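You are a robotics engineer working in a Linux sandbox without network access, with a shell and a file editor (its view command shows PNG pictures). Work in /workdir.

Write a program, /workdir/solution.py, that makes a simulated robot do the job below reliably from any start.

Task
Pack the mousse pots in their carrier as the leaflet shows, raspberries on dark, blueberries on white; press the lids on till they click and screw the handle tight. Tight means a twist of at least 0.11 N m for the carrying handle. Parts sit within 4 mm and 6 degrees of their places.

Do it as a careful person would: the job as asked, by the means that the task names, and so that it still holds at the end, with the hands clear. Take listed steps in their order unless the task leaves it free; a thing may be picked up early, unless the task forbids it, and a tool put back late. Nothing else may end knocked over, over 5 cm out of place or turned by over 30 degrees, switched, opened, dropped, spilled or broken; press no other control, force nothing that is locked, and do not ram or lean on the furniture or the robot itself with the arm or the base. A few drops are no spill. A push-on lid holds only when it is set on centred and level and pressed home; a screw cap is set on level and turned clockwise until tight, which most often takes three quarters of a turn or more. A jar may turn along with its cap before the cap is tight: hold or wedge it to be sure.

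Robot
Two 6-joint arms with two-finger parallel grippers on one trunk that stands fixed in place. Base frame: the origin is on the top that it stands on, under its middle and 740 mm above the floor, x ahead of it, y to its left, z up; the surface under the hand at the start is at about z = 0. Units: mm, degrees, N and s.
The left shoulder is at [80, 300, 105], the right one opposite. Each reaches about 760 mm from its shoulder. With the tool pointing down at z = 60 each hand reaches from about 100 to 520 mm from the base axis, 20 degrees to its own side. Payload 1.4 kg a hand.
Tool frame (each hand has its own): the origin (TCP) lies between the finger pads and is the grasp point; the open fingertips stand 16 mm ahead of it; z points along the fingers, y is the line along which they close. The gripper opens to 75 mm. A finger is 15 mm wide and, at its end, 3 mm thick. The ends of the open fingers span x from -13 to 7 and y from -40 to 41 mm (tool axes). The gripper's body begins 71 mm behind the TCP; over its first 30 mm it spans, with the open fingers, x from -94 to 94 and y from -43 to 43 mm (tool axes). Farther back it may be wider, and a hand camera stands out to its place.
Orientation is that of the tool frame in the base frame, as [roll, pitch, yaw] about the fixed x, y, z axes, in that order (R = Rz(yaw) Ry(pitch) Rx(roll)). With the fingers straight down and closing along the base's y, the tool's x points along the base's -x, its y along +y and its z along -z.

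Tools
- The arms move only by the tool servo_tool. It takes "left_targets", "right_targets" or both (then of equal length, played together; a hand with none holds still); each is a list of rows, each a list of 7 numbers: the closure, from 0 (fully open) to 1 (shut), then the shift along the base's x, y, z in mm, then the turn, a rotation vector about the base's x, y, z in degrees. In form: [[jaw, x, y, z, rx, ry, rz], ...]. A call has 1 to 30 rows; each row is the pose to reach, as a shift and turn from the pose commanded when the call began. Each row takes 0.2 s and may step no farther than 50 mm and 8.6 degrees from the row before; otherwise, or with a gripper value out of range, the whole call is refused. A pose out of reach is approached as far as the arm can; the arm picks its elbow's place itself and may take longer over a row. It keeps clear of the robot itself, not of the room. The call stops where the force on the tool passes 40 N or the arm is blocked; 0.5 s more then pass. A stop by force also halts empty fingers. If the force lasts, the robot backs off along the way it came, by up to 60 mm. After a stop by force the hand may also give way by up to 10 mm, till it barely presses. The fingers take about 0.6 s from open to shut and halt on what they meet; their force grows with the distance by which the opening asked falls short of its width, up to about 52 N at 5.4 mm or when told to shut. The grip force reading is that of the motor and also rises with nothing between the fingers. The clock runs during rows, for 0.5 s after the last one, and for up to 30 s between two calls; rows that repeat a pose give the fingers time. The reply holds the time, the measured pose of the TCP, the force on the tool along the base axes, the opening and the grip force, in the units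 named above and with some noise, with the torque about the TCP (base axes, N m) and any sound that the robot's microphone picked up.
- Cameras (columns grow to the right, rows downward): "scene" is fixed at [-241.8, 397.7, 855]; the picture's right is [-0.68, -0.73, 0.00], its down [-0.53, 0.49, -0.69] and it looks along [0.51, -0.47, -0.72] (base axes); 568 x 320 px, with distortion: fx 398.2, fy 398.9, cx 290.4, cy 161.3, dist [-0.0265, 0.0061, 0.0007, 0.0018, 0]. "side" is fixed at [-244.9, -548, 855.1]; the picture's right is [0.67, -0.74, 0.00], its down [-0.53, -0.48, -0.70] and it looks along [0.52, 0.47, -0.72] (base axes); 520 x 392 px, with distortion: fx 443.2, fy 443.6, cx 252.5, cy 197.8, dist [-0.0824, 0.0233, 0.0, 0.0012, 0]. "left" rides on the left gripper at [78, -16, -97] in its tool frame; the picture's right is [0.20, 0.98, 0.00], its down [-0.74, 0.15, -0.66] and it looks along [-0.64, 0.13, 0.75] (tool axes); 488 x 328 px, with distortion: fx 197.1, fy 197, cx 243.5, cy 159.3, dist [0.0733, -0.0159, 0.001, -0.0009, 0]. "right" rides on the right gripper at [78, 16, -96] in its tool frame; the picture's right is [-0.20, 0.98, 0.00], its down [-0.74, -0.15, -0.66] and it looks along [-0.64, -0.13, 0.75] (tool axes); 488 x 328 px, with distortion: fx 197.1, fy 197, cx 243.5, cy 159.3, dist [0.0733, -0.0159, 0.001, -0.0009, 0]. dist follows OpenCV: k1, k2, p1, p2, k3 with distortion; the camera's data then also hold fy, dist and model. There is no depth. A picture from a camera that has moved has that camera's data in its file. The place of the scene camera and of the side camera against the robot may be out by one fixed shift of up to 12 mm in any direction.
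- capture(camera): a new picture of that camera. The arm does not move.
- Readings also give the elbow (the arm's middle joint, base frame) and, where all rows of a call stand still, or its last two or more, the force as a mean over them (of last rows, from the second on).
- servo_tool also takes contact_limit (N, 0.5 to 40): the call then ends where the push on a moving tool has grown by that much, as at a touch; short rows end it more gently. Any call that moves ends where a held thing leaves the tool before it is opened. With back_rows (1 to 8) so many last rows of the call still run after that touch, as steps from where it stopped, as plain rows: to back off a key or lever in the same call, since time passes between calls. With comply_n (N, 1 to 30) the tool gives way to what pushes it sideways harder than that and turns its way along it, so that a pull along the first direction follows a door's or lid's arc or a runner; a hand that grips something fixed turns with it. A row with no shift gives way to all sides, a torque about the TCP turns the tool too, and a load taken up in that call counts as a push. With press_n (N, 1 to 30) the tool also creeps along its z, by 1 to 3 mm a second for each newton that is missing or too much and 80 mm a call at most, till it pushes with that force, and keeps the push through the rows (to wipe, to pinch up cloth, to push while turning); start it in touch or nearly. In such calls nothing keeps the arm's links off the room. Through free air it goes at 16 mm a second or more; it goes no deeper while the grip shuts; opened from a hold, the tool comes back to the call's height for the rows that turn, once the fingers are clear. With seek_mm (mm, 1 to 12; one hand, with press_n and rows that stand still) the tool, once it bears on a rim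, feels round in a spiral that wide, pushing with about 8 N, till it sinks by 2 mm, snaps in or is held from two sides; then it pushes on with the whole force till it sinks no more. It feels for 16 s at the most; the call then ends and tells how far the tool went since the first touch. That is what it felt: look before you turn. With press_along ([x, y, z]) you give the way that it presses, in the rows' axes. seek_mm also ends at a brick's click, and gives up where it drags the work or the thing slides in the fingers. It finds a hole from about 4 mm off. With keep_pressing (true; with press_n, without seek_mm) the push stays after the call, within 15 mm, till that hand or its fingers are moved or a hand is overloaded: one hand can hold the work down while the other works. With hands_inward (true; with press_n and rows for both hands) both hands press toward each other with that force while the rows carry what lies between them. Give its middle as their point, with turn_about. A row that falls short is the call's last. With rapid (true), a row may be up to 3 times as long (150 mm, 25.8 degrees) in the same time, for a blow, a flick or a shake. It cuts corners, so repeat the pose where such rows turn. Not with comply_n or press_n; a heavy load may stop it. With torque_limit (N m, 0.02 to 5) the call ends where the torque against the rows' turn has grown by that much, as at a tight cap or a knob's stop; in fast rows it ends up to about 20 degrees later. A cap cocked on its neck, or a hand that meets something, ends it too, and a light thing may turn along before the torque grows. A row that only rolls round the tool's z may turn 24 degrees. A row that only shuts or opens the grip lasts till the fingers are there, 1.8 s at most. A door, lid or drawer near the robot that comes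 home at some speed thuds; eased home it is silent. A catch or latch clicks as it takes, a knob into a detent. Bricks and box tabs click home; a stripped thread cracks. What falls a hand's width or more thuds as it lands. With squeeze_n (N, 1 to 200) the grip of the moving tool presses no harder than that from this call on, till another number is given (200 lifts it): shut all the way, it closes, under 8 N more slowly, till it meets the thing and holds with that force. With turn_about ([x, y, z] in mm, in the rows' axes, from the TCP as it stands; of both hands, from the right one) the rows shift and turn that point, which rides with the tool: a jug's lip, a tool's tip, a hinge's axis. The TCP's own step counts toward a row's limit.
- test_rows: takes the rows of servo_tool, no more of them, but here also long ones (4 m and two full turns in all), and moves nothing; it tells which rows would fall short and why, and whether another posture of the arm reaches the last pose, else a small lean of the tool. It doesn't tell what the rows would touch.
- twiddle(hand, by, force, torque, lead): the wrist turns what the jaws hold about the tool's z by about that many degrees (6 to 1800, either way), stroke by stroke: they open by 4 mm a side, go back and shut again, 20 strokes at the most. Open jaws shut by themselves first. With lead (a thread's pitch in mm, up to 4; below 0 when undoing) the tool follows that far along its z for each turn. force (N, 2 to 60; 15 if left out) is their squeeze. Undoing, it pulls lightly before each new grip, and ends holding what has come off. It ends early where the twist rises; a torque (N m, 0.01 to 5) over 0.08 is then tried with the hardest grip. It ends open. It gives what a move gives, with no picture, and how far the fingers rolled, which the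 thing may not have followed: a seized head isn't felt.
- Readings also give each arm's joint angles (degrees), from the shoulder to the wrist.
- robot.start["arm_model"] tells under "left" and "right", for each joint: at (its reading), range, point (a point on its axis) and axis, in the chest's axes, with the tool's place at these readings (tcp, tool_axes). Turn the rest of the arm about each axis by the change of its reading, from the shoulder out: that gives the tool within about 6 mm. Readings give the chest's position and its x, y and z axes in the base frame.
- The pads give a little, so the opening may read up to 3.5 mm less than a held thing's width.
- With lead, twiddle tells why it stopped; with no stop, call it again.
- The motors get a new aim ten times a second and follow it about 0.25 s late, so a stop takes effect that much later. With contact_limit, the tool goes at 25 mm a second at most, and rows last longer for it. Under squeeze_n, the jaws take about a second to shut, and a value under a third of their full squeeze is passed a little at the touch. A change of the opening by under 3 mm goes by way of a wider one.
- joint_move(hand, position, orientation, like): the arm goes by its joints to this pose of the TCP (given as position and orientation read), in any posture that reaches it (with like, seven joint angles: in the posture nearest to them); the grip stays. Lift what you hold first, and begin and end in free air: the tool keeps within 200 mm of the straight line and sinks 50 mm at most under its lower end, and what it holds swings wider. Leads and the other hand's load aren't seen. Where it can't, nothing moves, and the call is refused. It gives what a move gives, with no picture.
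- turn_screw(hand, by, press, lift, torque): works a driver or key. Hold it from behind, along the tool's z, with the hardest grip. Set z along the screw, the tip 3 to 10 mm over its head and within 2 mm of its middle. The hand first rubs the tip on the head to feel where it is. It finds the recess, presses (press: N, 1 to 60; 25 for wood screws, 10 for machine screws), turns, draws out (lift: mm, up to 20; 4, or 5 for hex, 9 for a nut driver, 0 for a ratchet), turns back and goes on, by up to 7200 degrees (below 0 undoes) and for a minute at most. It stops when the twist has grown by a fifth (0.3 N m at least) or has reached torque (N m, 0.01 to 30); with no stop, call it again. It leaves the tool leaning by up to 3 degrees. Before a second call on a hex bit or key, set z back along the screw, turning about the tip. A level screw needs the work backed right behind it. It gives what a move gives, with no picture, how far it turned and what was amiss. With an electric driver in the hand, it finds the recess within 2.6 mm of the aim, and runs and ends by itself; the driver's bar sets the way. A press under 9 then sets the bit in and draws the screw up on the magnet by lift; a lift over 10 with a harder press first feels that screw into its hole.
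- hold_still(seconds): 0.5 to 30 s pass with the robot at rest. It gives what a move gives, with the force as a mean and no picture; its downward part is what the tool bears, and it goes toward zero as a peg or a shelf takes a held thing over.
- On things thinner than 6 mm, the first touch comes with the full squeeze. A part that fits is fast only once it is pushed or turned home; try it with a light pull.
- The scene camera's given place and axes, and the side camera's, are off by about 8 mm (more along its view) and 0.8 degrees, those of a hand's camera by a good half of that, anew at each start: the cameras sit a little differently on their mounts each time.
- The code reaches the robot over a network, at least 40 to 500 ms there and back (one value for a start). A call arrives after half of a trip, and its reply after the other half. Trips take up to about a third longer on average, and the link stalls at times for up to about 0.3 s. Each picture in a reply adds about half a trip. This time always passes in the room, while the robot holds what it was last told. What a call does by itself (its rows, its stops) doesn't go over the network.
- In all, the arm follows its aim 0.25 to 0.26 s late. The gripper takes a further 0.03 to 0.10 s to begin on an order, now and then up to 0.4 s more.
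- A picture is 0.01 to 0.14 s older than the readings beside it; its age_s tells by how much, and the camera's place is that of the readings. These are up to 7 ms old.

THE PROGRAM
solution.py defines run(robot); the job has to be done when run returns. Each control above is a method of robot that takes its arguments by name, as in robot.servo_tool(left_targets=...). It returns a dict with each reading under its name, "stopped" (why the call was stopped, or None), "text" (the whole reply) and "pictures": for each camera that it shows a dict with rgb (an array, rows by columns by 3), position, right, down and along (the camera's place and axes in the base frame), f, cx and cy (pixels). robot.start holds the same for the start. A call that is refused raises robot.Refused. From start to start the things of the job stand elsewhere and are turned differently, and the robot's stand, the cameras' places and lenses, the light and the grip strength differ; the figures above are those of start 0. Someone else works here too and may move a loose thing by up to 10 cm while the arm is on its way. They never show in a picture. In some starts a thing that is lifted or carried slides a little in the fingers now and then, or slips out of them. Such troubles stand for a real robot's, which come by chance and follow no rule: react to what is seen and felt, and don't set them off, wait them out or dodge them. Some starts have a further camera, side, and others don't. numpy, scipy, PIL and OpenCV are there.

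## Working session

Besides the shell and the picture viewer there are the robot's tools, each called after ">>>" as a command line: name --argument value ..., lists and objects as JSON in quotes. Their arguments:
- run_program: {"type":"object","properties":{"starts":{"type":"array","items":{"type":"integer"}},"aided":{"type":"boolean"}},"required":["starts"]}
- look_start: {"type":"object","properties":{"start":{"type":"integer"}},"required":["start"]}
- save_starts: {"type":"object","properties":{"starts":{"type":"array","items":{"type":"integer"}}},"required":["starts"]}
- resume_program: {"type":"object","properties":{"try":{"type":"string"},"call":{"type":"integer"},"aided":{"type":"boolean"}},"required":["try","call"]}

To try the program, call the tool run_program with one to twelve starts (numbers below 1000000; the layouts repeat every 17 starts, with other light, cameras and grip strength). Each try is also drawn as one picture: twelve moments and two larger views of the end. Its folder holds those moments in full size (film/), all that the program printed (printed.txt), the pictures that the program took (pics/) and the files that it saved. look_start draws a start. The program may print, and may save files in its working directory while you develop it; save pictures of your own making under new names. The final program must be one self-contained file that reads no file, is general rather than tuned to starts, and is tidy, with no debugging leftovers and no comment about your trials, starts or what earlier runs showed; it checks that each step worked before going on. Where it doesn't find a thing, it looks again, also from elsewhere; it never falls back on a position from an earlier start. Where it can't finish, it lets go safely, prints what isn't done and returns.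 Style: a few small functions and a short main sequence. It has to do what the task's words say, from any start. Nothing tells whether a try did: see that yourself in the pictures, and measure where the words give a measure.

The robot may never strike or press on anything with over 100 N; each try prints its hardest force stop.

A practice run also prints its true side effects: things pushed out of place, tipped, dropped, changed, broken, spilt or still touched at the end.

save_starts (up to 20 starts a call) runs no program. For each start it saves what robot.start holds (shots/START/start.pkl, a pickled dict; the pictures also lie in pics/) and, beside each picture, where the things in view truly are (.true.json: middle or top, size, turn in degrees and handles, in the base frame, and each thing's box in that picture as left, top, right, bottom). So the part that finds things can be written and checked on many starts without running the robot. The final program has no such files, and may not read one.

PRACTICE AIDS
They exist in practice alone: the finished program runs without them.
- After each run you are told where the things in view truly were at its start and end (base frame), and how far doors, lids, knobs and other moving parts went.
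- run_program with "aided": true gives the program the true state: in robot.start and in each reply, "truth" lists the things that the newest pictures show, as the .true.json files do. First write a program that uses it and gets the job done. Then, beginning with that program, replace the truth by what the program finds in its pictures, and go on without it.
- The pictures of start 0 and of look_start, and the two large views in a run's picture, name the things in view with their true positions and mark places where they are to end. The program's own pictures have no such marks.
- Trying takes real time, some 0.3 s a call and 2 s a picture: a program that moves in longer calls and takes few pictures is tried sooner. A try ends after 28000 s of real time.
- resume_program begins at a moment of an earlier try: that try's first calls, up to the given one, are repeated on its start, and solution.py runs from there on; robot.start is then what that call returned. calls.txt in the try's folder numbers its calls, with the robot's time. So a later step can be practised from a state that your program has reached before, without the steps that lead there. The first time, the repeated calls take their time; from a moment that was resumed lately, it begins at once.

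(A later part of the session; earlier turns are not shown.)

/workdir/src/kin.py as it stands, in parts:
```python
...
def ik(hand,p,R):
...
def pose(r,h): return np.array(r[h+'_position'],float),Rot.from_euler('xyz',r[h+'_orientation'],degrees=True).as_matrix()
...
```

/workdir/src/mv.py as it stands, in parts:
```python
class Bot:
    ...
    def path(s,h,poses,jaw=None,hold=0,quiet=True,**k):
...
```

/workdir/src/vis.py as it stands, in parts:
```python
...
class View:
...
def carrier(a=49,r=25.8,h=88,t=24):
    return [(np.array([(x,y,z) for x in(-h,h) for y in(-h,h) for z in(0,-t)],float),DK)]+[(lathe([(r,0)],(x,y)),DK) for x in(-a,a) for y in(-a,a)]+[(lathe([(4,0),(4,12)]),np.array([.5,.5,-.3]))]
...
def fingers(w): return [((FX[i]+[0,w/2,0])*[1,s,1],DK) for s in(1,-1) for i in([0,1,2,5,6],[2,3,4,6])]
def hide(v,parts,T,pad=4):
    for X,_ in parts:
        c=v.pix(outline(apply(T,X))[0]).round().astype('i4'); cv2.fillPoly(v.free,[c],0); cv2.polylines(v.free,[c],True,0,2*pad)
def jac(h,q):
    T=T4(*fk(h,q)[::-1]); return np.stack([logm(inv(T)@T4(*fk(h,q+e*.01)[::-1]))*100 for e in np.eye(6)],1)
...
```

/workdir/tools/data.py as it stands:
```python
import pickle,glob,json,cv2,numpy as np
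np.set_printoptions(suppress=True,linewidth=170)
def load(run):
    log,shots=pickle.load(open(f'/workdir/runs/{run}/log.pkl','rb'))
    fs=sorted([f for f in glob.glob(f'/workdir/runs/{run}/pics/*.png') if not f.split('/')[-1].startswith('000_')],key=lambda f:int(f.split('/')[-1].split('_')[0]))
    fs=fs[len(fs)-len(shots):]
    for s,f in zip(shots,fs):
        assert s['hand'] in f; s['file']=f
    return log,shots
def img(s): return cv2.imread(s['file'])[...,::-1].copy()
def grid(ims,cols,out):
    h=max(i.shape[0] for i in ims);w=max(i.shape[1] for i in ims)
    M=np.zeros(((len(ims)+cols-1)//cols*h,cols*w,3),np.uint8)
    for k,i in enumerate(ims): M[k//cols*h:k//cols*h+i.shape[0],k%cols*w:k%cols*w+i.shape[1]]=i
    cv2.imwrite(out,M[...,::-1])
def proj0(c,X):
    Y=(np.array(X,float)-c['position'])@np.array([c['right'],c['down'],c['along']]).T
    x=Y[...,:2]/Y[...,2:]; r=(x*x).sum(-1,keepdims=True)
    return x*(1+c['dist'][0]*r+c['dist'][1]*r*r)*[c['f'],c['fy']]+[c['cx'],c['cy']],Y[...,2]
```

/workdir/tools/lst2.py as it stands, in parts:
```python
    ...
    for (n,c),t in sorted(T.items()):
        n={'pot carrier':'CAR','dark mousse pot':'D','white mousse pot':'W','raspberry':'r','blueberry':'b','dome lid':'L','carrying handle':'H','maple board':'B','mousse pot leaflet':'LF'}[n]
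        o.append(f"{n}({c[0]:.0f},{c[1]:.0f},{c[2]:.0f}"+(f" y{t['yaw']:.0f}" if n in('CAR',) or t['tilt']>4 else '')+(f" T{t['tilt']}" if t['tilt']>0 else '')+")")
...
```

View /workdir/v/a.png

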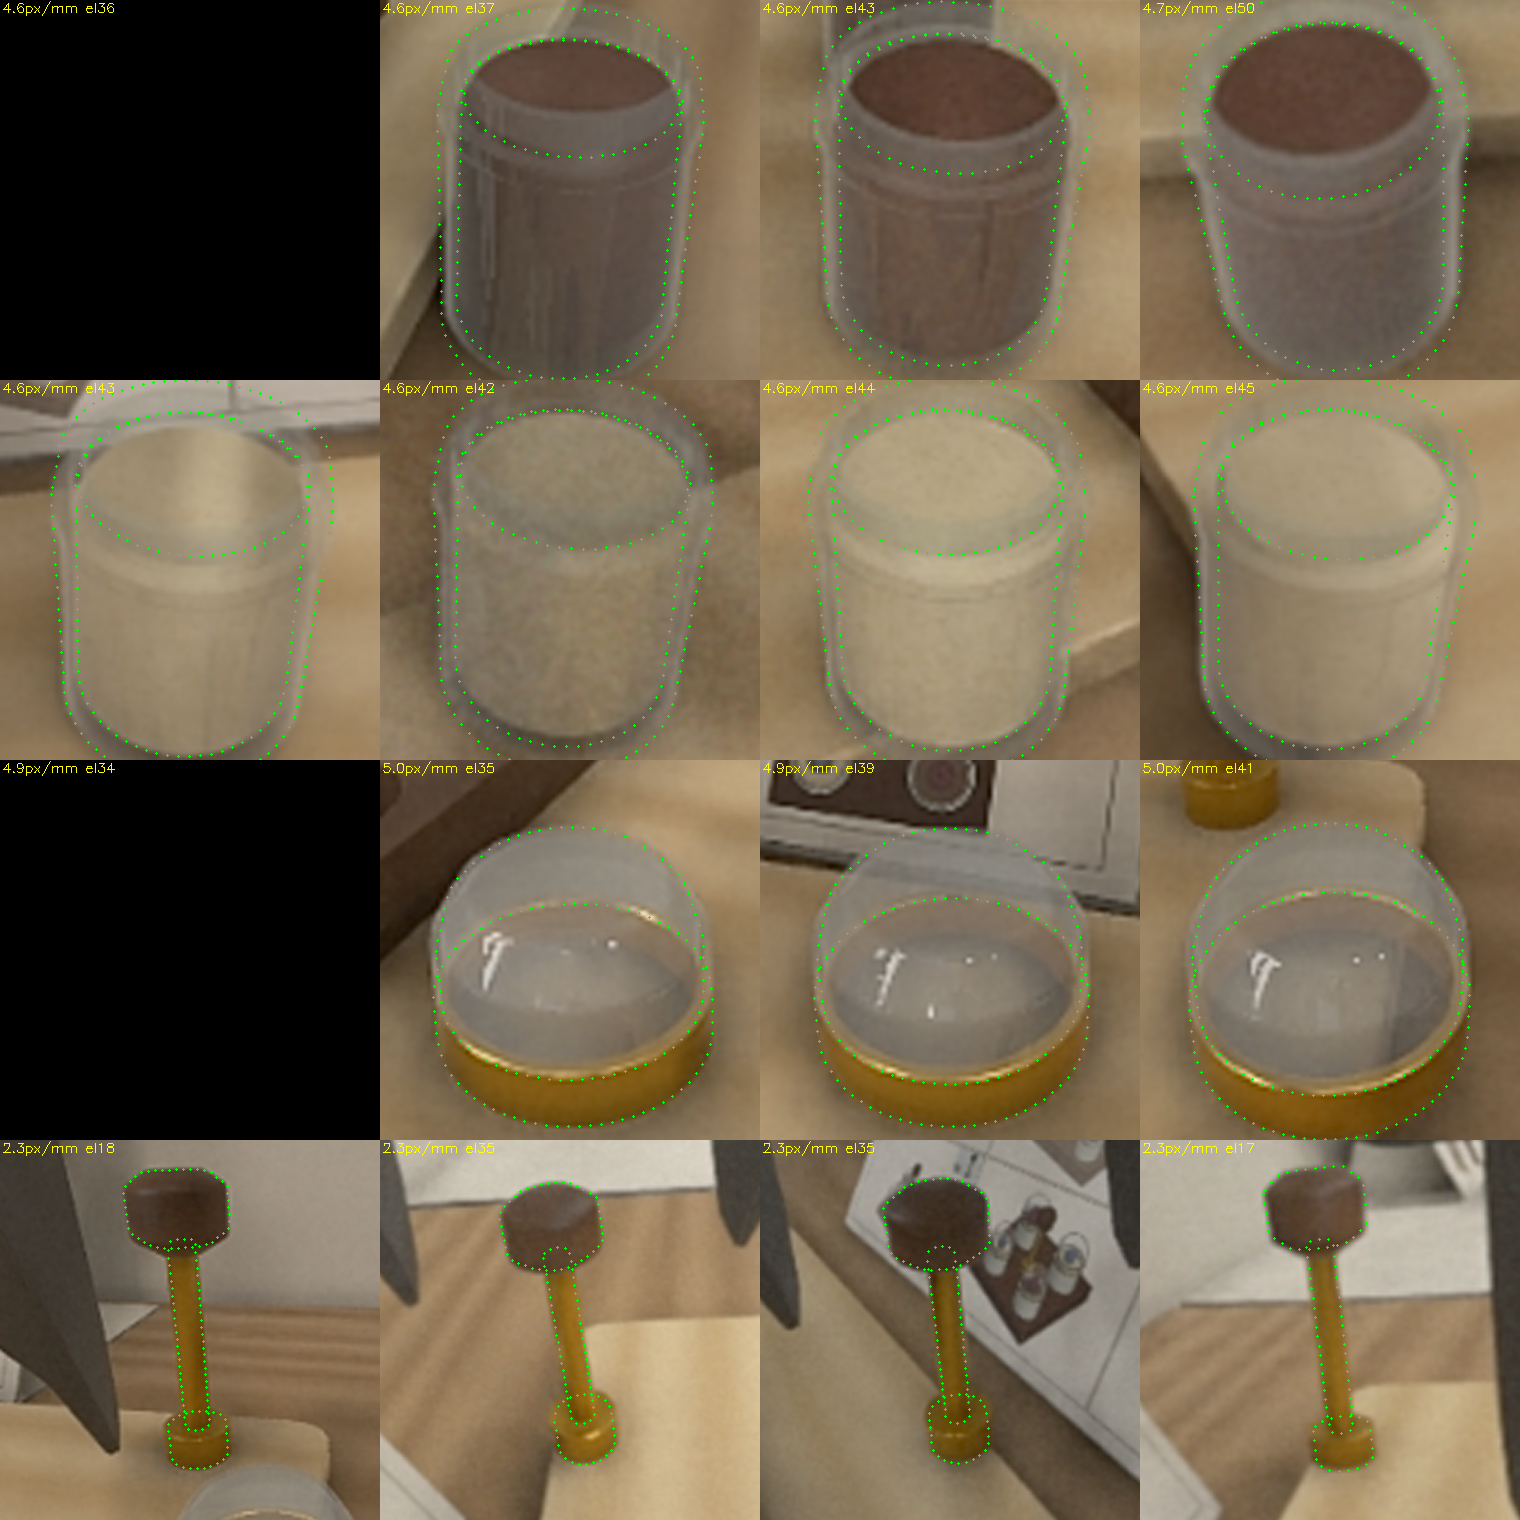

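```bash
cd /workdir && cat > tools/k1.py <<'E'
from c1 import *
for run in('005_start9','005_start8'):
    log,S=load(run); h='left'; X=[];Y=[]
    for e in log:
        if e[0]!='servo_tool': continue
        r=e[2]
        if any('reach' in k for k in r): print('oor'); X=[];Y=[]
        if h+'_targets' not in e[1]: continue
        p,R=pose(r,h); q=ik(h,p,R); qc=ik(h,*e[3][h]); J=jac(h,q)
        F=R.T@r[h+'_ft_force']; M=R.T@r[h+'_torque']
        X.append(qc-q); Y.append(J[:3].T@F*57.3/1000+J[3:].T@M)
    X=np.array(X);Y=np.array(Y); print(run,len(X))
    for j in range(6):
        a=np.polyfit(np.radians(X[:,j]),Y[:,j],1); print(j+1,a.round(2),'sd lag',X[:,j].std().round(2),'sd tau',Y[:,j].std().round(3),'res',(Y[:,j]-np.polyval(a,np.radians(X[:,j]))).std().round(3))
print(log[5][2]['text'])
E
python3 tools/k1.py
```

```text
oor
oor
oor
oor
oor
oor
oor
oor
oor
oor
oor
oor
oor
oor
oor
oor
oor
oor
oor
oor
oor
oor
oor
oor
005_start9 62
1 [ 0.47 -0.1 ] sd lag 1.62 sd tau 0.139 res 0.139
2 [ 3.44 -1.52] sd lag 0.64 sd tau 0.189 res 0.186
3 [-0.43 -0.11] sd lag 2.54 sd tau 0.3 res 0.299
4 [ 0.14 -0.02] sd lag 2.16 sd tau 0.209 res 0.209
5 [-1.08 -0.11] sd lag 0.97 sd tau 0.075 res 0.073
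6 [ 0.24 -0.09] sd lag 1.24 sd tau 0.031 res 0.03
oor
005_start8 61
1 [-19.71   0.04] sd lag 0.19 sd tau 0.233 res 0.224
2 [17.43  0.05] sd lag 0.47 sd tau 0.264 res 0.221
3 [-33.61   0.05] sd lag 0.49 sd tau 0.377 res 0.247
4 [37.91  0.08] sd lag 0.27 sd tau 0.262 res 0.189
5 [5.72 0.  ] sd lag 0.13 sd tau 0.103 res 0.102
6 [-5.2   0.02] sd lag 0.21 sd tau 0.039 res 0.034
time_s: 8.4
left_position: [359.9, 300.0, 330.1]
left_orientation: [180.0, 59.8, 179.8]
left_ft_force: [-0.7, 0.3, 0.4]
left_mean force: [0.46, -0.03, 0.51]
left_torque: [0.0, -0.01, 0.01]
left_grip_width: 38.1
left_gripper_force: 0.0
left_joint angles: [-0.2, -25.1, 0.0, 93.9, 51.5, 89.7, -0.2]
left_elbow: [-32.0, 300.0, 343.9]
right_position: [294.6, -300.0, 232.7]
right_orientation: [179.8, 20.4, 179.9]
right_ft_force: [0.8, 0.1, 0.9]
right_mean force: [0.37, 0.4, 0.27]
right_torque: [-0.01, -0.01, 0.0]
right_grip_width: 75.1
right_gripper_force: 0.1
right_joint angles: [-0.1, -11.9, 0.0, 89.9, 81.7, 89.8, 0.0]
right_elbow: [25.0, -299.8, 362.9]
left joints allow a turn about the tool's z of: [120.0, -120.0]
chest position: [0.0, 0.1, 104.8]
chest axes: [[1.0, 0.0, 0.0], [0.0, 1.0, 0.0], [0.0, 0.0, 1.0]]
```

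```bash
mkdir -p /workdir/n && cd /workdir && cat > n/a_geo.py <<'E'
"""Packs the mousse pots, berries and lids into their carrier and screws its handle on.

Poses are 4x4 matrices in mm, angles are in degrees.  A thing's frame lies in the middle
of its foot with z along its axis; the carrier's lies in the middle of its top.
"""
import math
from itertools import product

import cv2
import numpy as np
from numpy.linalg import inv, norm
from scipy.optimize import least_squares
from scipy.spatial.transform import Rotation

# ---------------------------------------------------------------- geometry

SIDE = {"left": 1, "right": -1}
LIMITS = np.array([[-148, 148], [-88, 118], [2, 175], [-88, 88], [-88, 88], [-118, 118]])
LINKS = np.array([264, 252.2, 74])
ELBOW_CRANK = 13.77
WRIST_TO_TCP = (44, 0, 166.4)
DOWN = np.diag([-1.0, 1, -1, 1])


def shift(x=0, y=0, z=0):
    T = np.eye(4)
    T[:3, 3] = x, y, z
    return T


def turn(x=0, y=0, z=0):
    T = np.eye(4)
    T[:3, :3] = cv2.Rodrigues(np.radians([x, y, z]))[0]
    return T


def from_vector(v):
    return shift(*v[:3]) @ turn(*v[3:])


def to_vector(T):
    return np.r_[T[:3, 3], Rotation.from_matrix(T[:3, :3]).as_rotvec(degrees=True)]


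def apply(T, points):
    return np.asarray(points, float) @ T[:3, :3].T + T[:3, 3]


def tilt(T):
    return math.degrees(math.acos(np.clip(T[2, 2], -1, 1)))


def heading(v):
    return math.degrees(math.atan2(v[1], v[0]))


def tool(point, yaw, lean=0):
    """Tool at the point with its fingers down, swung by lean toward the heading yaw."""
    return shift(*point) @ turn(z=yaw) @ turn(y=-lean) @ DOWN


def shoulder(hand):
    return np.array([60, 300 * SIDE[hand], 105.0])


def link_angles(q):
    return np.radians([q[1], q[1] + q[2] - ELBOW_CRANK, q[1] + q[2] + q[3]])


def forward(hand, q):
    a = link_angles(q)
    wrist = shift(*shoulder(hand)) @ turn(z=q[0]) @ shift(20 + LINKS @ np.sin(a), 0, LINKS @ np.cos(a))
    return wrist @ turn(y=sum(q[1:4])) @ turn(x=-q[4]) @ turn(z=q[5]) @ shift(*WRIST_TO_TCP)


def inverse(hand, T):
    """Joint angles for a tool pose; not numbers where the arm is too short."""
    w = T[:3, 3] - T[:3, :3] @ WRIST_TO_TCP - shoulder(hand)
    A = turn(z=-heading(w)) @ T
    pitch = math.atan2(A[0, 2], A[2, 2]) % (2 * math.pi)
    upper, fore, last = LINKS
    r, h = math.hypot(w[0], w[1]) - 20 - last * math.sin(pitch), w[2] - last * math.cos(pitch)
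    c = (r * r + h * h - upper**2 - fore**2) / (2 * upper * fore)
    if abs(c) > 1:
        return np.full(6, np.nan)
    q2 = math.atan2(r, h) - math.atan2(fore * math.sqrt(1 - c * c), upper + fore * c)
    q3 = math.acos(c) + math.radians(ELBOW_CRANK)
    q5, q6 = math.asin(min(max(A[1, 2], -1), 1)), math.atan2(A[1, 0], A[1, 1])
    return np.degrees([math.atan2(w[1], w[0]), q2, q3, pitch - q2 - q3, q5, q6])


def margin(q):
    """Degrees left to the nearest joint limit."""
    return -99 if np.isnan(q[0]) else min((q - LIMITS[:, 0]).min(), (LIMITS[:, 1] - q).min())


def ease(n):
    return (1 - np.cos(np.pi * np.arange(1, n + 1) / n)) / 2


E
cat > n/c_arm.py <<'E'
# ---------------------------------------------------------------- arms

FRICTION = np.array([0.2, 0.45, 0.5, 0.4, 0.3, 0.33])  # how far each joint trails its aim
# Spread of the readings' errors: joint zeros, sag of two joints, the tool's and the base's pose.
ERROR_SPREAD = np.r_[0.3, 0.3, 0.3, 2.5, 2.5, 2.5, 0.55, 0.4, 0.5, 0.5, 0.7, 0.28, 0.28, 0.28, 1, 1.3, 1, 0.2, 0.6, 0.3]


class Trouble(Exception):
    """A step did not work."""


class Arm:
    """One arm with its camera, moved in true poses: its readings are corrected by `errors`."""

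    def __init__(self, robot, hand):
        self.robot, self.hand = robot, hand
        self.read(robot.start)
        self.home = self.aim = self.q
        self.opening = 75
        self.mount = inv(forward(hand, self.q)) @ camera_pose(robot.start["pictures"][hand])
        self.set_errors(np.zeros(len(ERROR_SPREAD)))

    def read(self, reply):
        T = shift(*reply[self.hand + "_position"])
        T[:3, :3] = Rotation.from_euler("xyz", reply[self.hand + "_orientation"], degrees=True).as_matrix()
        self.q = inverse(self.hand, T)
        self.width = reply[self.hand + "_grip_width"]
        self.force = np.array(reply.get(self.hand + "_mean force", reply[self.hand + "_ft_force"]))
        self.reply = reply

    def set_errors(self, scaled):
        self.errors = e = scaled * ERROR_SPREAD
        read, bent = (forward(self.hand, q)[:3, 3] for q in (self.home, self.home + self.bend(self.home)))
        self.tool_error = from_vector(e[8:14])
        self.base_error = shift(*read) @ from_vector(e[14:]) @ shift(*-bent)

    def bend(self, q):
        s = np.sin(link_angles(q))
        return self.errors[:6] + [0, self.errors[6] * (s @ (1, 0.5, 0.15)), 0, self.errors[7] * s[2], 0, 0]

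    def pose_at(self, q):
        return self.base_error @ forward(self.hand, q + self.bend(q)) @ self.tool_error

    def joints_for(self, T):
        q = inverse(self.hand, inv(self.base_error) @ T @ inv(self.tool_error))
        return q - self.bend(q - self.errors[:6])

    @property
    def pose(self):
        return self.pose_at(self.q)

    def rows(self, aims):
        start = forward(self.hand, self.aim)
        poses = [forward(self.hand, q) for q in aims]
        jaw = 1 - self.opening / 75
        return np.array([[jaw, *(T - start)[:3, 3], *to_vector(T @ inv(start))[3:]] for T in poses])

    def command(self, aims, **options):
        """Sends joint aims as they are; tells whether all of them were played."""
        for i in range(0, len(aims), 30):
            part = aims[i:i + 30]
            self.read(self.robot.servo_tool(**{self.hand + "_targets": self.rows(part).tolist()}, **options))
            if self.reply["stopped"] or "out of reach" in self.reply["text"]:
                self.aim = self.q
                return False
            self.aim = part[-1]
        return True

    def follow(self, path, **options):
        """Goes through joint angles, each joint aiming ahead by what its friction holds it back."""
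        if min(map(margin, path)) < -2:
            raise Trouble(f"a pose is beyond the {self.hand} arm's reach")
        lead = np.clip(self.aim - self.q, -FRICTION, FRICTION)
        self.aim, aims = self.q + lead, []
        for before, q in zip([self.q, *path], path):
            lead = np.clip(lead + 2 * (q - before), -FRICTION, FRICTION)
            aims.append(q + lead)
        return self.command(aims, **options)

    def line(self, T, step=30, **options):
        """Goes straight to a pose, by at most step mm a row."""
        start = self.pose
        way = to_vector(inv(start) @ T)
        n = math.ceil(1.6 * max(norm(way[:3]) / step, norm(way[3:]) / 7) + 1e-6)
        return self.follow([self.joints_for(start @ from_vector(way * t)) for t in ease(n)], **options)

    def swing(self, T):
        """Goes to a pose with all joints turning evenly."""
        way = self.joints_for(T) - self.q
        poses = [forward(self.hand, self.q + way * t) for t in np.linspace(0, 1, 11)]
        steps = np.array([to_vector(inv(a) @ b) for a, b in zip(poses, poses[1:])])
        n = math.ceil(16 * max(norm(steps[:, :3], axis=1).max() / 42, norm(steps[:, 3:], axis=1).max() / 7) + 1e-6)
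        return self.follow([self.q + way * t for t in ease(n)])

    def settle(self, T, within=0.6):
        for _ in range(5):
            if norm((self.pose - T)[:3, 3]) < within:
                break
            self.follow([self.joints_for(T)] * 2)

    def grip(self, opening, squeeze=200):
        self.opening = opening
        self.command([self.aim] * 3, squeeze_n=squeeze)

    def look(self):
        picture = self.robot.capture(camera=self.hand)["pictures"][self.hand]
        view = View(picture, self.pose @ self.mount)
        view.q = self.q
        view.free[255:] = 0
        view.hide(fingers(self.width), self.pose)
        return view


E
python3 - <<'E'
import sys; sys.path[:0]=['tools']
from data import *
for run in('005_start9','005_start8','004_start6'):
    log,S=load(run)
    for s in S[:1]: print({k:v for k,v in s['cam'].items()})
import pickle
d=pickle.load(open('shots/3/start.pkl','rb')); print(d.keys(), d['pictures'].keys())
print([ (n,list(pickle.load(open(f'shots/{n}/start.pkl','rb'))['pictures'].keys())[-1], pickle.load(open(f'shots/{n}/start.pkl','rb'))['pictures']['scene']['rgb'].shape,pickle.load(open(f'shots/{n}/start.pkl','rb'))['right_position']) for n in range(20)])
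E
```

```text
{'position': array([237.3, 284.3, 311.9]), 'right': array([-0.1031,  0.9788, -0.1769]), 'down': array([-0.1919,  0.1549,  0.9691]), 'along': array([0.976 , 0.1337, 0.1719]), 'f': 197.1, 'cx': 243.5, 'cy': 159.3, 'fy': 197.0, 'dist': array([ 0.0733, -0.0159,  0.001 , -0.0009,  0.    ]), 'model': 'radial', 'age_s': 0.022}
{'position': array([237.4, 284.4, 311.8]), 'right': array([-0.1   ,  0.9791, -0.177 ]), 'down': array([-0.1928,  0.1554,  0.9689]), 'along': array([0.9762, 0.131 , 0.1732]), 'f': 197.1, 'cx': 243.5, 'cy': 159.3, 'fy': 197.0, 'dist': array([ 0.0733, -0.0159,  0.001 , -0.0009,  0.    ]), 'model': 'radial', 'age_s': 0.046}
{'position': array([238.3, 284.5, 312.4]), 'right': array([-0.1022,  0.9793, -0.1745]), 'down': array([-0.1881,  0.1532,  0.9701]), 'along': array([0.9768, 0.132 , 0.1685]), 'f': 197.1, 'cx': 243.5, 'cy': 159.3, 'fy': 197.0, 'dist': array([ 0.0733, -0.0159,  0.001 , -0.0009,  0.    ]), 'model': 'radial', 'age_s': 0.019}
dict_keys(['stopped', 'text', 'time_s', 'left_position', 'left_orientation', 'left_ft_force', 'left_torque', 'left_grip_width', 'left_gripper_force', 'left_joint angles', 'left_elbow', 'right_position', 'right_orientation', 'right_ft_force', 'right_torque', 'right_grip_width', 'right_gripper_force', 'right_joint angles', 'right_elbow', 'chest position', 'chest axes', 'pictures', 'arm_model']) dict_keys(['scene', 'right', 'left', 'side'])
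[(0, 'side', (320, 568, 3), [396.3, -296.2, 124.2]), (1, 'side', (320, 568, 3), [387.5, -220.3, 120.8]), (2, 'side', (320, 568, 3), [397.7, -296.6, 120.4]), (3, 'side', (320, 568, 3), [398.1, -296.0, 120.2]), (4, 'side', (320, 568, 3), [396.6, -295.8, 124.8]), (5, 'side', (320, 568, 3), [395.7, -296.4, 125.3]), (6, 'side', (320, 568, 3), [396.6, -295.8, 120.8]), (7, 'side', (320, 568, 3), [397.1, -295.9, 120.4]), (8, 'side', (320, 568, 3), [396.5, -295.7, 121.0]), (9, 'side', (320, 568, 3), [393.9, -296.0, 123.3]), (10, 'side', (320, 568, 3), [398.2, -296.3, 120.7]), (11, 'side', (320, 568, 3), [396.4, -296.1, 122.2]), (12, 'side', (320, 568, 3), [396.9, -295.9, 120.8]), (13, 'side', (320, 568, 3), [397.5, -296.1, 120.1]), (14, 'side', (320, 568, 3), [397.6, -295.9, 120.7]), (15, 'side', (320, 568, 3), [398.5, -295.6, 120.0]), (16, 'side', (320, 568, 3), [397.8, -295.7, 120.2]), (17, 'side', (320, 568, 3), [396.2, -296.5, 124.1]), (18, 'side', (320, 568, 3), [387.2, -220.5, 121.0]), (19, 'side', (320, 568, 3), [397.7, -296.4, 120.4])]
```

```bash
cd /workdir && cat > n/b_vis.py <<'E'
# ---------------------------------------------------------------- shapes
# A shape is a list of convex parts: their points, and how R, G and B change from outside to inside.

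DARK = np.array([-0.33, -0.33, -0.33])
GOLD = np.array([0.5, 0.5, -1])
GLASS = np.array([-1.5, 0, 1.5])
BROWN = np.array([0.3, -0.8, -0.3])
CREAM = np.array([1, 1, -1.0])
RED = np.array([0.7, -1, 0])
BLUE = np.array([-0.7, -0.3, 0.6])

BOARD_TOP, CARRIER_TOP = 15, 39
WELLS = [(49, 49), (-49, -49), (49, -49), (-49, 49)]


def lathe(*rings, centre=(0, 0)):
    a = np.linspace(0, 2 * np.pi, 48, endpoint=False)
    return np.vstack([np.c_[r * np.cos(a), r * np.sin(a), 0 * a] + (*centre, z) for r, z in rings])


def pot(mousse, surface):
    return [(lathe((24, 0), (25, 1), (26.5, 47), (26.5, 49), (25, 58)), GLASS),
            (lathe((21.5, 52)), surface), (lathe((22, 4), (22, 52)), mousse)]


SHAPES = {
    "carrier": [(np.array(list(product((-88.0, 88), (-88, 88), (-24, 0)))), DARK)]
    + [(lathe((25.8, 0), centre=well), DARK) for well in WELLS],
    "dark pot": pot(BROWN, np.array([0.7, -1, -0.4])),
    "white pot": pot(CREAM, CREAM),
    "raspberry": [(lathe((8, 0), (11, 5), (11, 10), (8, 17), (3, 20)), RED)],
    "blueberry": [(lathe((5, 0), (9, 3), (10.5, 8), (9, 13), (4, 17)), BLUE)],
    "lid": [(lathe((27, 0), (27, 8)), GOLD), (lathe((25.5, 8), (25.5, 18), (23, 27), (18, 32)), GLASS)],
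    "handle": [(lathe((12, 0), (12, 14)), GOLD), (lathe((5, 14), (5, 90)), GOLD),
               (lathe((12, 90), (18, 95), (18, 109), (12, 114)), BROWN)],
}
FINGER = np.array([(5.4, 0.1, 13.9), (6.4, 2.5, 14.7), (6.5, 7.6, -13.5), (6.5, 22.4, -49), (6.6, 21.5, -63.6),
                   (-6.3, 0, 13.4), (-39.5, 1.1, -26.9)])


def fingers(width):
    return [((FINGER[part] + (0, width / 2, 0)) * (1, side, 1), DARK)
            for side in (1, -1) for part in ([0, 1, 2, 5, 6], [2, 3, 4, 6])]


# ---------------------------------------------------------------- pictures

def camera_pose(picture):
    T = shift(*picture["position"])
    T[:3, :3] = Rotation.from_matrix(np.c_[picture["right"], picture["down"], picture["along"]]).as_matrix()
    return T


class View:
    """A picture with the pose of its camera; `free` is 0 where the hand hides the scene."""

    def __init__(self, picture, pose):
        self.picture, self.pose = picture, pose
        self.rgb = cv2.GaussianBlur(np.asarray(picture["rgb"], np.float32) / 255, (0, 0), 0.7)
        self.free = np.ones(self.rgb.shape[:2], np.uint8)

    def flat(self, points):
        seen = (points - self.pose[:3, 3]) @ self.pose[:3, :3]
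        return seen[..., :2] / np.maximum(seen[..., 2:], 5)

    def pixels(self, points):
        lens, flat = self.picture, self.flat(points)
        k1, k2, p1, p2, _ = lens["dist"]
        x, y = flat[..., 0], flat[..., 1]
        r = np.minimum(x * x + y * y, 3)
        k = 1 + k1 * r + k2 * r * r
        u = x * k + 2 * p1 * x * y + p2 * (r + 2 * x * x)
        v = y * k + 2 * p2 * x * y + p1 * (r + 2 * y * y)
        return np.stack([u * lens["f"] + lens["cx"], v * lens["fy"] + lens["cy"]], -1)

    def outline(self, points, step=2.5):
        """Evenly spaced points on the outline of a convex part, with their pixels and outward normals."""
        flat = self.flat(points) * self.picture["f"]
        ring = cv2.convexHull(flat.astype(np.float32), returnPoints=False)[:, 0]
        ring = np.r_[ring, ring[0]]
        run = np.r_[0, np.cumsum(np.minimum(norm(np.diff(flat[ring], axis=0), axis=1), 600))]
        at = np.arange(step / 2, run[-1], step)
        k = np.searchsorted(run, at) - 1
        side = points[ring[k + 1]] - points[ring[k]]
        spots = points[ring[k]] + side * ((at - run[k]) / (run[k + 1] - run[k]))[:, None]
        pixels = self.pixels(spots)
        normals = (self.pixels(spots + 0.001 * side) - pixels)[:, ::-1] * (1, -1)
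        return spots, pixels, normals / (norm(normals, axis=1, keepdims=True) + 1e-12)

    def hide(self, shape, T):
        for points, _ in shape:
            ring = [self.outline(apply(T, points))[1].round().astype(np.int32)]
            cv2.fillPoly(self.free, ring, 0)
            cv2.polylines(self.free, ring, True, 0, 8)

    def contours(self, shape, T):
        """The visible outline points of a shape: places, pixels, normals and colour changes."""
        parts = [self.outline(apply(T, points)) for points, _ in shape]
        colours = np.repeat([colour for _, colour in shape], [len(part[0]) for part in parts], axis=0)
        spots, pixels, normals = map(np.concatenate, zip(*parts))
        seen = sample(self.free, pixels[None], cv2.INTER_NEAREST, cv2.BORDER_CONSTANT)[0] > 0
        return spots[seen], pixels[seen], normals[seen], colours[seen]

    def edges(self, shape, T, reach):
        """For each outline point: how far off the nearest edge is, its strength, and how a move of T shifts it."""
        spots, pixels, normals, colours = self.contours(shape, T)
        if not len(spots):
            return np.zeros((0, 8))
        across = np.arange(-reach - 1.5, reach + 1.6, 0.5)
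        lines = pixels[:, None] + across[:, None] * normals[:, None]
        tone = sum(sample(self.rgb, lines + a * normals[:, None, ::-1] * (-1, 1)) for a in (-1, 0, 1)) / 3
        step = ((tone[:, :-4] - tone[:, 4:]) / (tone.mean(1, keepdims=True) + 0.02) * colours[:, None]).sum(-1)
        before, here, after, across = step[:, :-2], step[:, 1:-1], step[:, 2:], across[3:-3]
        peaks = np.where((here >= before) & (here >= after), np.maximum(here, 0), 0)
        best = np.arange(len(spots)), (peaks * np.exp(-0.5 * (across / reach) ** 2)).argmax(1)
        fine = np.clip((before - after)[best] / ((before - 2 * here + after)[best] - 1e-9), -1, 1) / 4
        slope = ((self.pixels(spots[:, None] + 0.01 * T[:3, :3].T) - pixels[:, None]) * normals[:, None]).sum(-1) * 100
        return np.c_[across[best[1]] + fine, peaks[best], slope, np.radians(np.cross(apply(inv(T), spots), slope))]


def sample(image, pixels, how=cv2.INTER_LINEAR, border=cv2.BORDER_REPLICATE):
    return cv2.remap(image, np.clip(pixels, -99, 9999).astype(np.float32), None, how, borderMode=border)


def fit(views, shape, guess, spread, reaches=(12, 8, 5, 3, 2, 2)):
    """Moves a shape till its outline lies on edges; gives its pose and the share of the outline that was found."""
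    T, prior = guess, np.diag(1 / np.square(spread))
    for reach in reaches:
        edges = np.vstack([view.edges(shape, T, reach) for view in views])
        if len(edges) < 8:
            return T, 0
        off, strength, J = edges[:, 0], edges[:, 1], edges[:, 2:]
        move, moved = np.zeros(6), to_vector(inv(guess) @ T)
        for scale in np.geomspace(reach, max(0.5, reach / 5), 5):
            weight = (np.minimum(strength / 0.12, 1) / (1 + ((off - J @ move) / scale) ** 2)) ** 2
            move = np.linalg.solve(J.T @ (J * weight[:, None]) + prior, J.T @ (weight * off) - prior @ moved)
        T = T @ from_vector(move)
    return T, weight.mean()


def slide(view, shape, guess, reach):
    """Coarse search: swings a shape about the camera, by up to reach pixels, to where it meets the most edges."""
    spots, _, normals, colours = view.contours(shape, guess)
    if not len(spots):
        return guess
    slopes = np.gradient(cv2.GaussianBlur(np.log(view.rgb + 0.02), (0, 0), 1.5), axis=(1, 0))
    angles = np.degrees(np.arange(-reach, reach + 1, 2) / view.picture["f"])
    swings = [view.pose @ turn(a, b) @ inv(view.pose) for a in angles for b in angles]
    pixels = np.stack([view.pixels(apply(T, spots)) for T in swings])
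    step = -sum((sample(slope, pixels) * colours).sum(-1) * normals[:, k] for k, slope in enumerate(slopes))
    return swings[np.clip(step, -0.01, 0.06).sum(1).argmax()] @ guess


E
cat > n/d_cal.py <<'E'
# ---------------------------------------------------------------- calibration

def polar(hand, reach, angle, z, lean):
    """Tool pose about an arm's first axis; the angle counts toward the arm's own side."""
    base = shift(*shoulder(hand)[:2]) @ turn(z=angle * SIDE[hand])
    return base @ tool((reach, 0, z), 0, lean)


def raised(arm, T, z=185):
    """The pose above T at travelling height, leaned outward as far as the reach demands."""
    point = np.r_[T[:2, 3], max(T[2, 3], z)]
    out = shift(*point) @ turn(z=heading(point - shoulder(arm.hand)))
    for lean in range(0, 75, 3):
        high = out @ turn(y=-lean) @ inv(out) @ shift(z=point[2] - T[2, 3]) @ T
        if margin(arm.joints_for(high)) > 2:
            return high
    raise Trouble("no way up")


def travel(arm, T, z=185):
    arm.line(raised(arm, arm.pose, z))
    arm.swing(raised(arm, T, z))
    arm.line(T)


def park(arm):
    arm.line(raised(arm, arm.pose))
    arm.swing(polar(arm.hand, 240, 50, 220, 20))


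def calibrate_mount(arm):
    """Finds where the camera sits on the hand from the outline of the fingers."""
    arm.swing(polar(arm.hand, 300, 0, 330, 60))
    view = arm.look()
    view.free[:250] = 1
    shape = fingers(75)
    T, found = fit([view], shape, slide(view, shape, arm.pose, 20), (5, 5, 5, 3, 3, 3))
    arm.mount = inv(T) @ view.pose
    return found


def carrier_views(arm, carrier):
    """Looks at the carrier from several sides; gives the joint angles and its pose in the camera for each."""
    centre, sights = carrier[:3, 3], []
    toward = heading(centre - shoulder(arm.hand))
    for yaw, back, z, roll in ((-60, 40, 165, 0), (-30, 110, 165, 12), (0, 20, 200, -12), (0, 130, 160, 0), (30, 60, 190, 12), (60, 60, 165, 0)):
        T = shift(*centre[:2]) @ turn(z=toward + yaw) @ tool((-back, 0, z), 0, 5) @ turn(x=roll)
        arm.swing(raised(arm, T, z))
        arm.follow([arm.q])
        view, shape = arm.look(), SHAPES["carrier"]
        seen, found = fit([view], shape, slide(view, shape, carrier, 24), (15, 15, 15, 4, 4, 4))
        print('cal', arm.hand, round(found, 2), to_vector(inv(carrier) @ seen).round(1))  #D
        if found > 0.55:
            sights.append((arm.q, inv(arm.pose) @ seen))
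    return sights


def calibrate_arms(arms, sights, carrier):
    """Finds the errors of both arms' readings that make all their sights of the level carrier agree."""
    def placed(x):
        return carrier @ shift(x[0], x[1]) @ turn(z=x[2])

    def misfit(x):
        out, back = [x[3:]], inv(placed(x))
        for arm, errors in zip(arms, np.split(x[3:], 2)):
            arm.set_errors(errors)
            out += [to_vector(back @ arm.pose_at(q) @ T) / (0.6, 0.6, 0.6, 0.2, 0.2, 0.2) for q, T in sights[arm]]
        return np.concatenate(out)

    x = least_squares(misfit, np.zeros(3 + 2 * len(ERROR_SPREAD)), loss="soft_l1", f_scale=2, max_nfev=12).x
    r = misfit(x)
    print('calib', x.round(1), r[40:].reshape(-1, 6).std(0).round(2))  #D
    return placed(x)


E
cat > n/x_aid.py <<'E'
np.set_printoptions(suppress=True,linewidth=200,precision=2)
NAMES={'pot carrier':'carrier','dark mousse pot':'dark pot','white mousse pot':'white pot','raspberry':'raspberry','blueberry':'blueberry','dome lid':'lid','carrying handle':'handle'}
import pickle
class Spy:
    def __init__(s,r): s.r=r; s.start=r.start; s.Refused=r.Refused; s.truth=r.start.get('truth'); s.n=0
    def __getattr__(s,n):
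        def f(**k):
            r=getattr(s.r,n)(**k); s.n+=1
            if n=='capture': s.truth=r.get('truth')
            return r
        return f
def tpose(t): return shift(*t['centre'][:2],t['foot_top_z'][0]+24*('carrier' in t['name']))@turn(z=(t['yaw']+45)%90-45)
def things(T,k): return [t for t in T if NAMES.get(t['name'])==k]
STD=('position','orientation','ft_force','mean force','torque','grip_width','gripper_force','joint angles','elbow','joints allow','chest','time_s')
def extra(r): return ' | '.join(l for l in r['text'].split('\n') if not any(s in l.split(':')[0] and len(l.split(':')[0])<55 for s in STD))
def say(a,tag,T=None):
    r=a.reply; h=a.hand
    print(f"#{a.robot.n} t{r['time_s']} {tag}",a.pose[:3,3].round(1) if T is None else np.r_[(a.pose-T)[:3,3],to_vector(a.pose@inv(T))[3:]].round(1),'lag',(a.aim-a.q).round(1),'F',a.force.round(1),'M',r[h+'_torque'],'w',a.width,'g',r[h+'_gripper_force'],extra(r))
def tru(a,k,near):
    a.robot.capture(camera=a.hand); L=things(a.robot.truth,k)
    if not L: print('   truth none'); return
    t=min(L,key=lambda t:norm(np.array(t['centre'][:2])-near[:2])); print('   truth',k,(np.array(t['centre'][:2])-near[:2]).round(1),t['foot_top_z'],'tilt',t['tilt'],'yaw',t['yaw'],{x:y for x,y in t.items() if x not in('name','centre','foot_top_z','tilt','yaw','size')}); return t
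def setup(robot):
    robot=Spy(robot); T=robot.truth; arms=[Arm(robot,h) for h in SIDE]; C=tpose(things(T,'carrier')[0]); S={}
    for a in arms: park(a)
    for a in arms:
        print('mount',calibrate_mount(a)); S[a]=carrier_views(a,C); park(a)
    C2=calibrate_arms(arms,S,C); G=C@inv(C2)
    for a in arms: a.base_error=G@a.base_error
    print('STATE',robot.n); pickle.dump((T,C,[{k:v for k,v in a.__dict__.items() if k in('errors','base_error','tool_error','mount','home')} for a in arms]),open('state.pkl','wb'))
    return robot,arms,T,C
def resume(robot,f):
    robot=Spy(robot); T,C,D=pickle.load(open(f,'rb'))
    if not robot.start.get('pictures') or len(robot.start['pictures'])<3: robot.start=dict(robot.start,pictures={h:robot.capture(camera=h)['pictures'][h] for h in SIDE})
    arms=[Arm(robot,h) for h in SIDE]
    for a,d in zip(arms,D): a.__dict__.update(d)
    return robot,arms,T,C
def aim(a,p,lean,dy=0): return tool(p,heading(np.array(p)-shoulder(a.hand))+dy,lean)
def pick(a,t,h,lean,opening=75,sq=200):
    P=tpose(t); G=aim(a,P[:3,3]+(0,0,h),lean); a.opening=opening
    travel(a,shift(z=45)@G); say(a,'above',shift(z=45)@G); a.line(G,15); say(a,'at',G); a.settle(G); say(a,'settled',G)
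    a.grip(0,sq); say(a,'shut',G); tt=tru(a,NAMES[t['name']],P[:3,3])
    a.line(shift(z=40)@G,15); say(a,'lifted',shift(z=40)@G)
E
cat > n/e3.py <<'E'
def run(robot):
    robot,arms,T,C=setup(robot); L,R=arms
    W=[apply(C,(*w,0)) for w in WELLS]
    for t,w,off in zip(things(T,'dark pot')+things(T,'white pot'),W,[(0,0),(0,0),(2,0),(0,3.5)]):
        pick(L,t,46,20,sq=25)
        G=aim(L,w+(*off,46),20)
        travel(L,shift(z=6)@G); say(L,'over',shift(z=6)@G); L.settle(shift(z=6)@G); say(L,'settled',shift(z=6)@G); tru(L,NAMES[t['name']],w)
        L.line(shift(z=-26)@G,4,contact_limit=8); say(L,'down',G); tru(L,NAMES[t['name']],w)
        if (L.pose-G)[2,3]>-6:
            L.command([L.aim]*3,press_n=10,seek_mm=5,press_along=[0,0,-1]); say(L,'seek',G); tru(L,NAMES[t['name']],w)
        L.grip(68); say(L,'open',G); L.line(shift(z=45)@L.pose,15); tru(L,NAMES[t['name']],w)
    print('POTS',robot.n)
    for t,w in zip(things(T,'raspberry')+things(T,'blueberry'),W):
        pick(L,t,18,15,45,6)
        G=aim(L,w+(0,0,52-15+18),20)
        travel(L,shift(z=18)@G); L.settle(shift(z=18)@G); say(L,'settled',G); tru(L,NAMES[t['name']],w)
        L.line(shift(z=-8)@G,3,contact_limit=4); say(L,'down',G); tru(L,NAMES[t['name']],w)
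        L.grip(31); say(L,'open',G); L.line(shift(z=45)@L.pose,15); tru(L,NAMES[t['name']],w)
    park(L); print('BERRIES',robot.n)
E
cat n/a_geo.py n/b_vis.py n/c_arm.py n/d_cal.py n/x_aid.py n/e3.py > solution.py && python3 -c "
exec(open('solution.py').read())
d=pickle.load(open('shots/12/start.pkl','rb'))
class R: start=d
a=Arm(R,'left'); print(a.q,a.mount); a.set_errors(np.random.randn(20)); print(a.joints_for(a.pose)-a.q, a.pose)
v=View(d['pictures']['left'],camera_pose(d['pictures']['left'])); v.hide(fingers(75),forward('left',a.q)); print(fit([v],SHAPES['dark pot'],shift(379,244,15),(9,9,1,1,1,1)))
"
```

```text
[-0.41 25.23 76.22 80.34 -0.32 -0.51] [[  0.2   -0.74  -0.64  78.73]
 [  0.98   0.15   0.13 -16.68]
 [  0.    -0.66   0.76 -97.49]
 [  0.     0.     0.     1.  ]]
[-0. -0.  0. -0. -0. -0.] [[ -1.    -0.     0.02 393.94]
 [ -0.01   1.    -0.07 296.58]
 [ -0.02  -0.07  -1.   116.51]
 [  0.     0.     0.     1.  ]]
(array([[  1.  ,  -0.  ,   0.02, 370.1 ],
       [  0.  ,   1.  ,  -0.02, 247.46],
       [ -0.02,   0.02,   1.  ,  15.05],
       [  0.  ,   0.  ,   0.  ,   1.  ]]), np.float64(0.3708953245672032))
```

>>> run_program --starts '[12]' --aided true

```text
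start 12: the program crashed; ended at 148 s after 103 calls; force stops 0; side effects: none; picture: runs/006_start12/film.png
truly, at the start (base frame, mm): pot carrier middle [333.0, -60.0, 33.0], turned -90.0 degrees; dark mousse pot middle [274.0, 294.0, 44.0], turned -45.0 degrees; raspberry middle [161.0, 110.0, 10.0], turned 22.0 degrees; white mousse pot middle [494.0, 14.0, 44.0], turned -54.0 degrees; blueberry middle [202.0, 328.0, 9.0], turned -114.0 degrees; white mousse pot middle [199.0, -16.0, 44.0], turned 159.0 degrees; blueberry middle [455.0, 287.0, 24.0], turned -21.0 degrees; dark mousse pot middle [379.0, 244.0, 44.0], turned 112.0 degrees; raspberry middle [180.0, 206.0, 10.0], turned 27.0 degrees; dome lid middle [316.0, -229.0, 31.0], turned 116.0 degrees; dome lid middle [455.0, -402.0, 31.0], turned 110.0 degrees; dome lid middle [234.0, -204.0, 31.0], turned 95.0 degrees; dome lid middle [250.0, -361.0, 31.0], turned -176.0 degrees; carrying handle middle [508.0, -334.0, 72.0], turned 178.0 degrees; maple board middle [353.0, -60.0, 8.0], turned -90.0 degrees; mousse pot leaflet middle [648.0, -53.0, 133.0], turned -91.0 degrees
truly, at the end (base frame, mm): pot carrier middle [333.0, -60.0, 33.0], turned -90.0 degrees; dark mousse pot middle [383.0, -11.0, 52.0], turned -88.0 degrees; raspberry middle [161.0, 110.0, 10.0], turned 22.0 degrees; white mousse pot middle [494.0, 14.0, 44.0], turned -54.0 degrees; blueberry middle [202.0, 328.0, 9.0], turned -114.0 degrees; white mousse pot middle [199.0, -16.0, 44.0], turned 159.0 degrees; dark mousse pot middle [283.0, -108.0, 52.0], turned 60.0 degrees; raspberry middle [180.0, 206.0, 10.0], turned 27.0 degrees; dome lid middle [316.0, -229.0, 31.0], turned 116.0 degrees; dome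 lid middle [455.0, -402.0, 31.0], turned 110.0 degrees; dome lid middle [234.0, -204.0, 31.0], turned 95.0 degrees; dome lid middle [250.0, -361.0, 31.0], turned -176.0 degrees; carrying handle middle [508.0, -334.0, 72.0], turned 178.0 degrees; mousse pot leaflet middle [648.0, -53.0, 133.0], turned -91.0 degrees; maple board middle [353.0, -60.0, 8.0], turned -90.0 degrees
e [ 0.5  0.3  0.8  0.1 -0.1  0.3] lag [ 0.2 -0.4  0.7 -0.5 -0.5  0.6] F [ 1.7 -0.9  0.7] M [0.01, 0.0, 0.01] w 75.0 g 0.0 
#79 t117.3 at [-0.9  0.6  0.1 -0.2 -0.1 -0.3] lag [-0.   0.8  0.1 -0.2 -0.  -0. ] F [0.  0.5 0.7] M [0.02, 0.02, -0.01] w 75.0 g 0.1 
#84 t122.1 settled [-1.3 -0.2  0.2  0.2  0.1 -0. ] lag [-0.  -0.3 -0.4  0.2  0.1  0.1] F [ 0.3  0.3 -0.2] M [0.02, -0.02, -0.02] w 75.0 g 0.0 
#85 t124.5 shut [-0.4 -0.6  1.   0.1 -0.1 -0.1] lag [-0.  -0.3 -0.3  0.2  0.2  0.1] F [-0.2  0.2 -0.1] M [0.0, 0.01, 0.03] w 52.0 g 21.9 
   truth dark pot [0. 1.] [15.0, 73.0] tilt 0 yaw 112.0 {}
#87 t126.1 lifted [-1.6  0.5 -4.3  0.2  0.7  0.1] lag [ 0.2 -0.9 -0.9  0.5 -0.3  0.4] F [-1.2  0.2 -1.7] M [0.02, -0.03, 0.03] w 52.0 g 22.0 
#90 t133.2 over [ 0.1 -0.6 -0.4 -0.2 -0.2 -0. ] lag [-0.1  0.7 -0.   0.2  0.2 -0.3] F [ 0.8 -0.1 -0.2] M [-0.01, 0.01, -0.01] w 52.0 g 21.7 
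#95 t138.0 settled [ 0.4 -0.1 -2.5  0.1 -0.   0.2] lag [ 0.  -0.6 -0.3 -0.  -0.2  0.1] F [-0.3 -0.6 -1.3] M [0.0, 0.01, 0.0] w 52.0 g 22.2 
   truth dark pot [0. 1.] [40.0, 99.0] tilt 0 yaw 60.0 {}
#97 t141.0 down [ -0.7  -0.3 -14.7  -0.9  -0.4   0. ] lag [-0.1  0.8  0.9 -1.  -0.2  0.4] F [-0.7 -0.4  3.5] M [0.08, -0.01, 0.01] w 52.0 g 21.7 
   truth dark pot [-1.  1.] [23.0, 81.0] tilt 0 yaw 60.0 {}
#99 t142.9 open [ -0.6  -0.2 -14.3  -1.   -0.4  -0. ] lag [-0.1  0.9  0.7 -0.9 -0.2  0.4] F [ 0.3  0.  -0. ] M [0.0, -0.01, 0.01] w 68.1 g 0.1 
   truth dark pot [-1.  1.] [23.0, 81.0] tilt 0 yaw 60.0 {}
Traceback (most recent call last):
  File "solution.py", line 489, in run
    pick(L,t,46,20,sq=25)
    ~~~~^^^^^^^^^^^^^^^^^
  File "solution.py", line 482, in pick
    travel(a,shift(z=45)@G); say(a,'above',shift(z=45)@G); a.line(G,15); say(a,'at',G); a.settle(G); say(a,'settled',G)
    ~~~~~~^^^^^^^^^^^^^^^^^
  File "solution.py", line 389, in travel
    arm.line(T)
    ~~~~~~~~^^^
  File "solution.py", line 338, in line
    return self.follow([self.joints_for(start @ from_vector(way * t)) for t in ease(n)], **options)
           ~~~~~~~~~~~^^^^^^^^^^^^^^^^^^^^^^^^^^^^^^^^^^^^^^^^^^^^^^^^^^^^^^^^^^^^^^^^^^^^^^^^^^^^^
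  File "solution.py", line 325, in follow
    raise Trouble(f"a pose is beyond the {self.hand} arm's reach")
<run_path>.Trouble: a pose is beyond the left arm's reach
```

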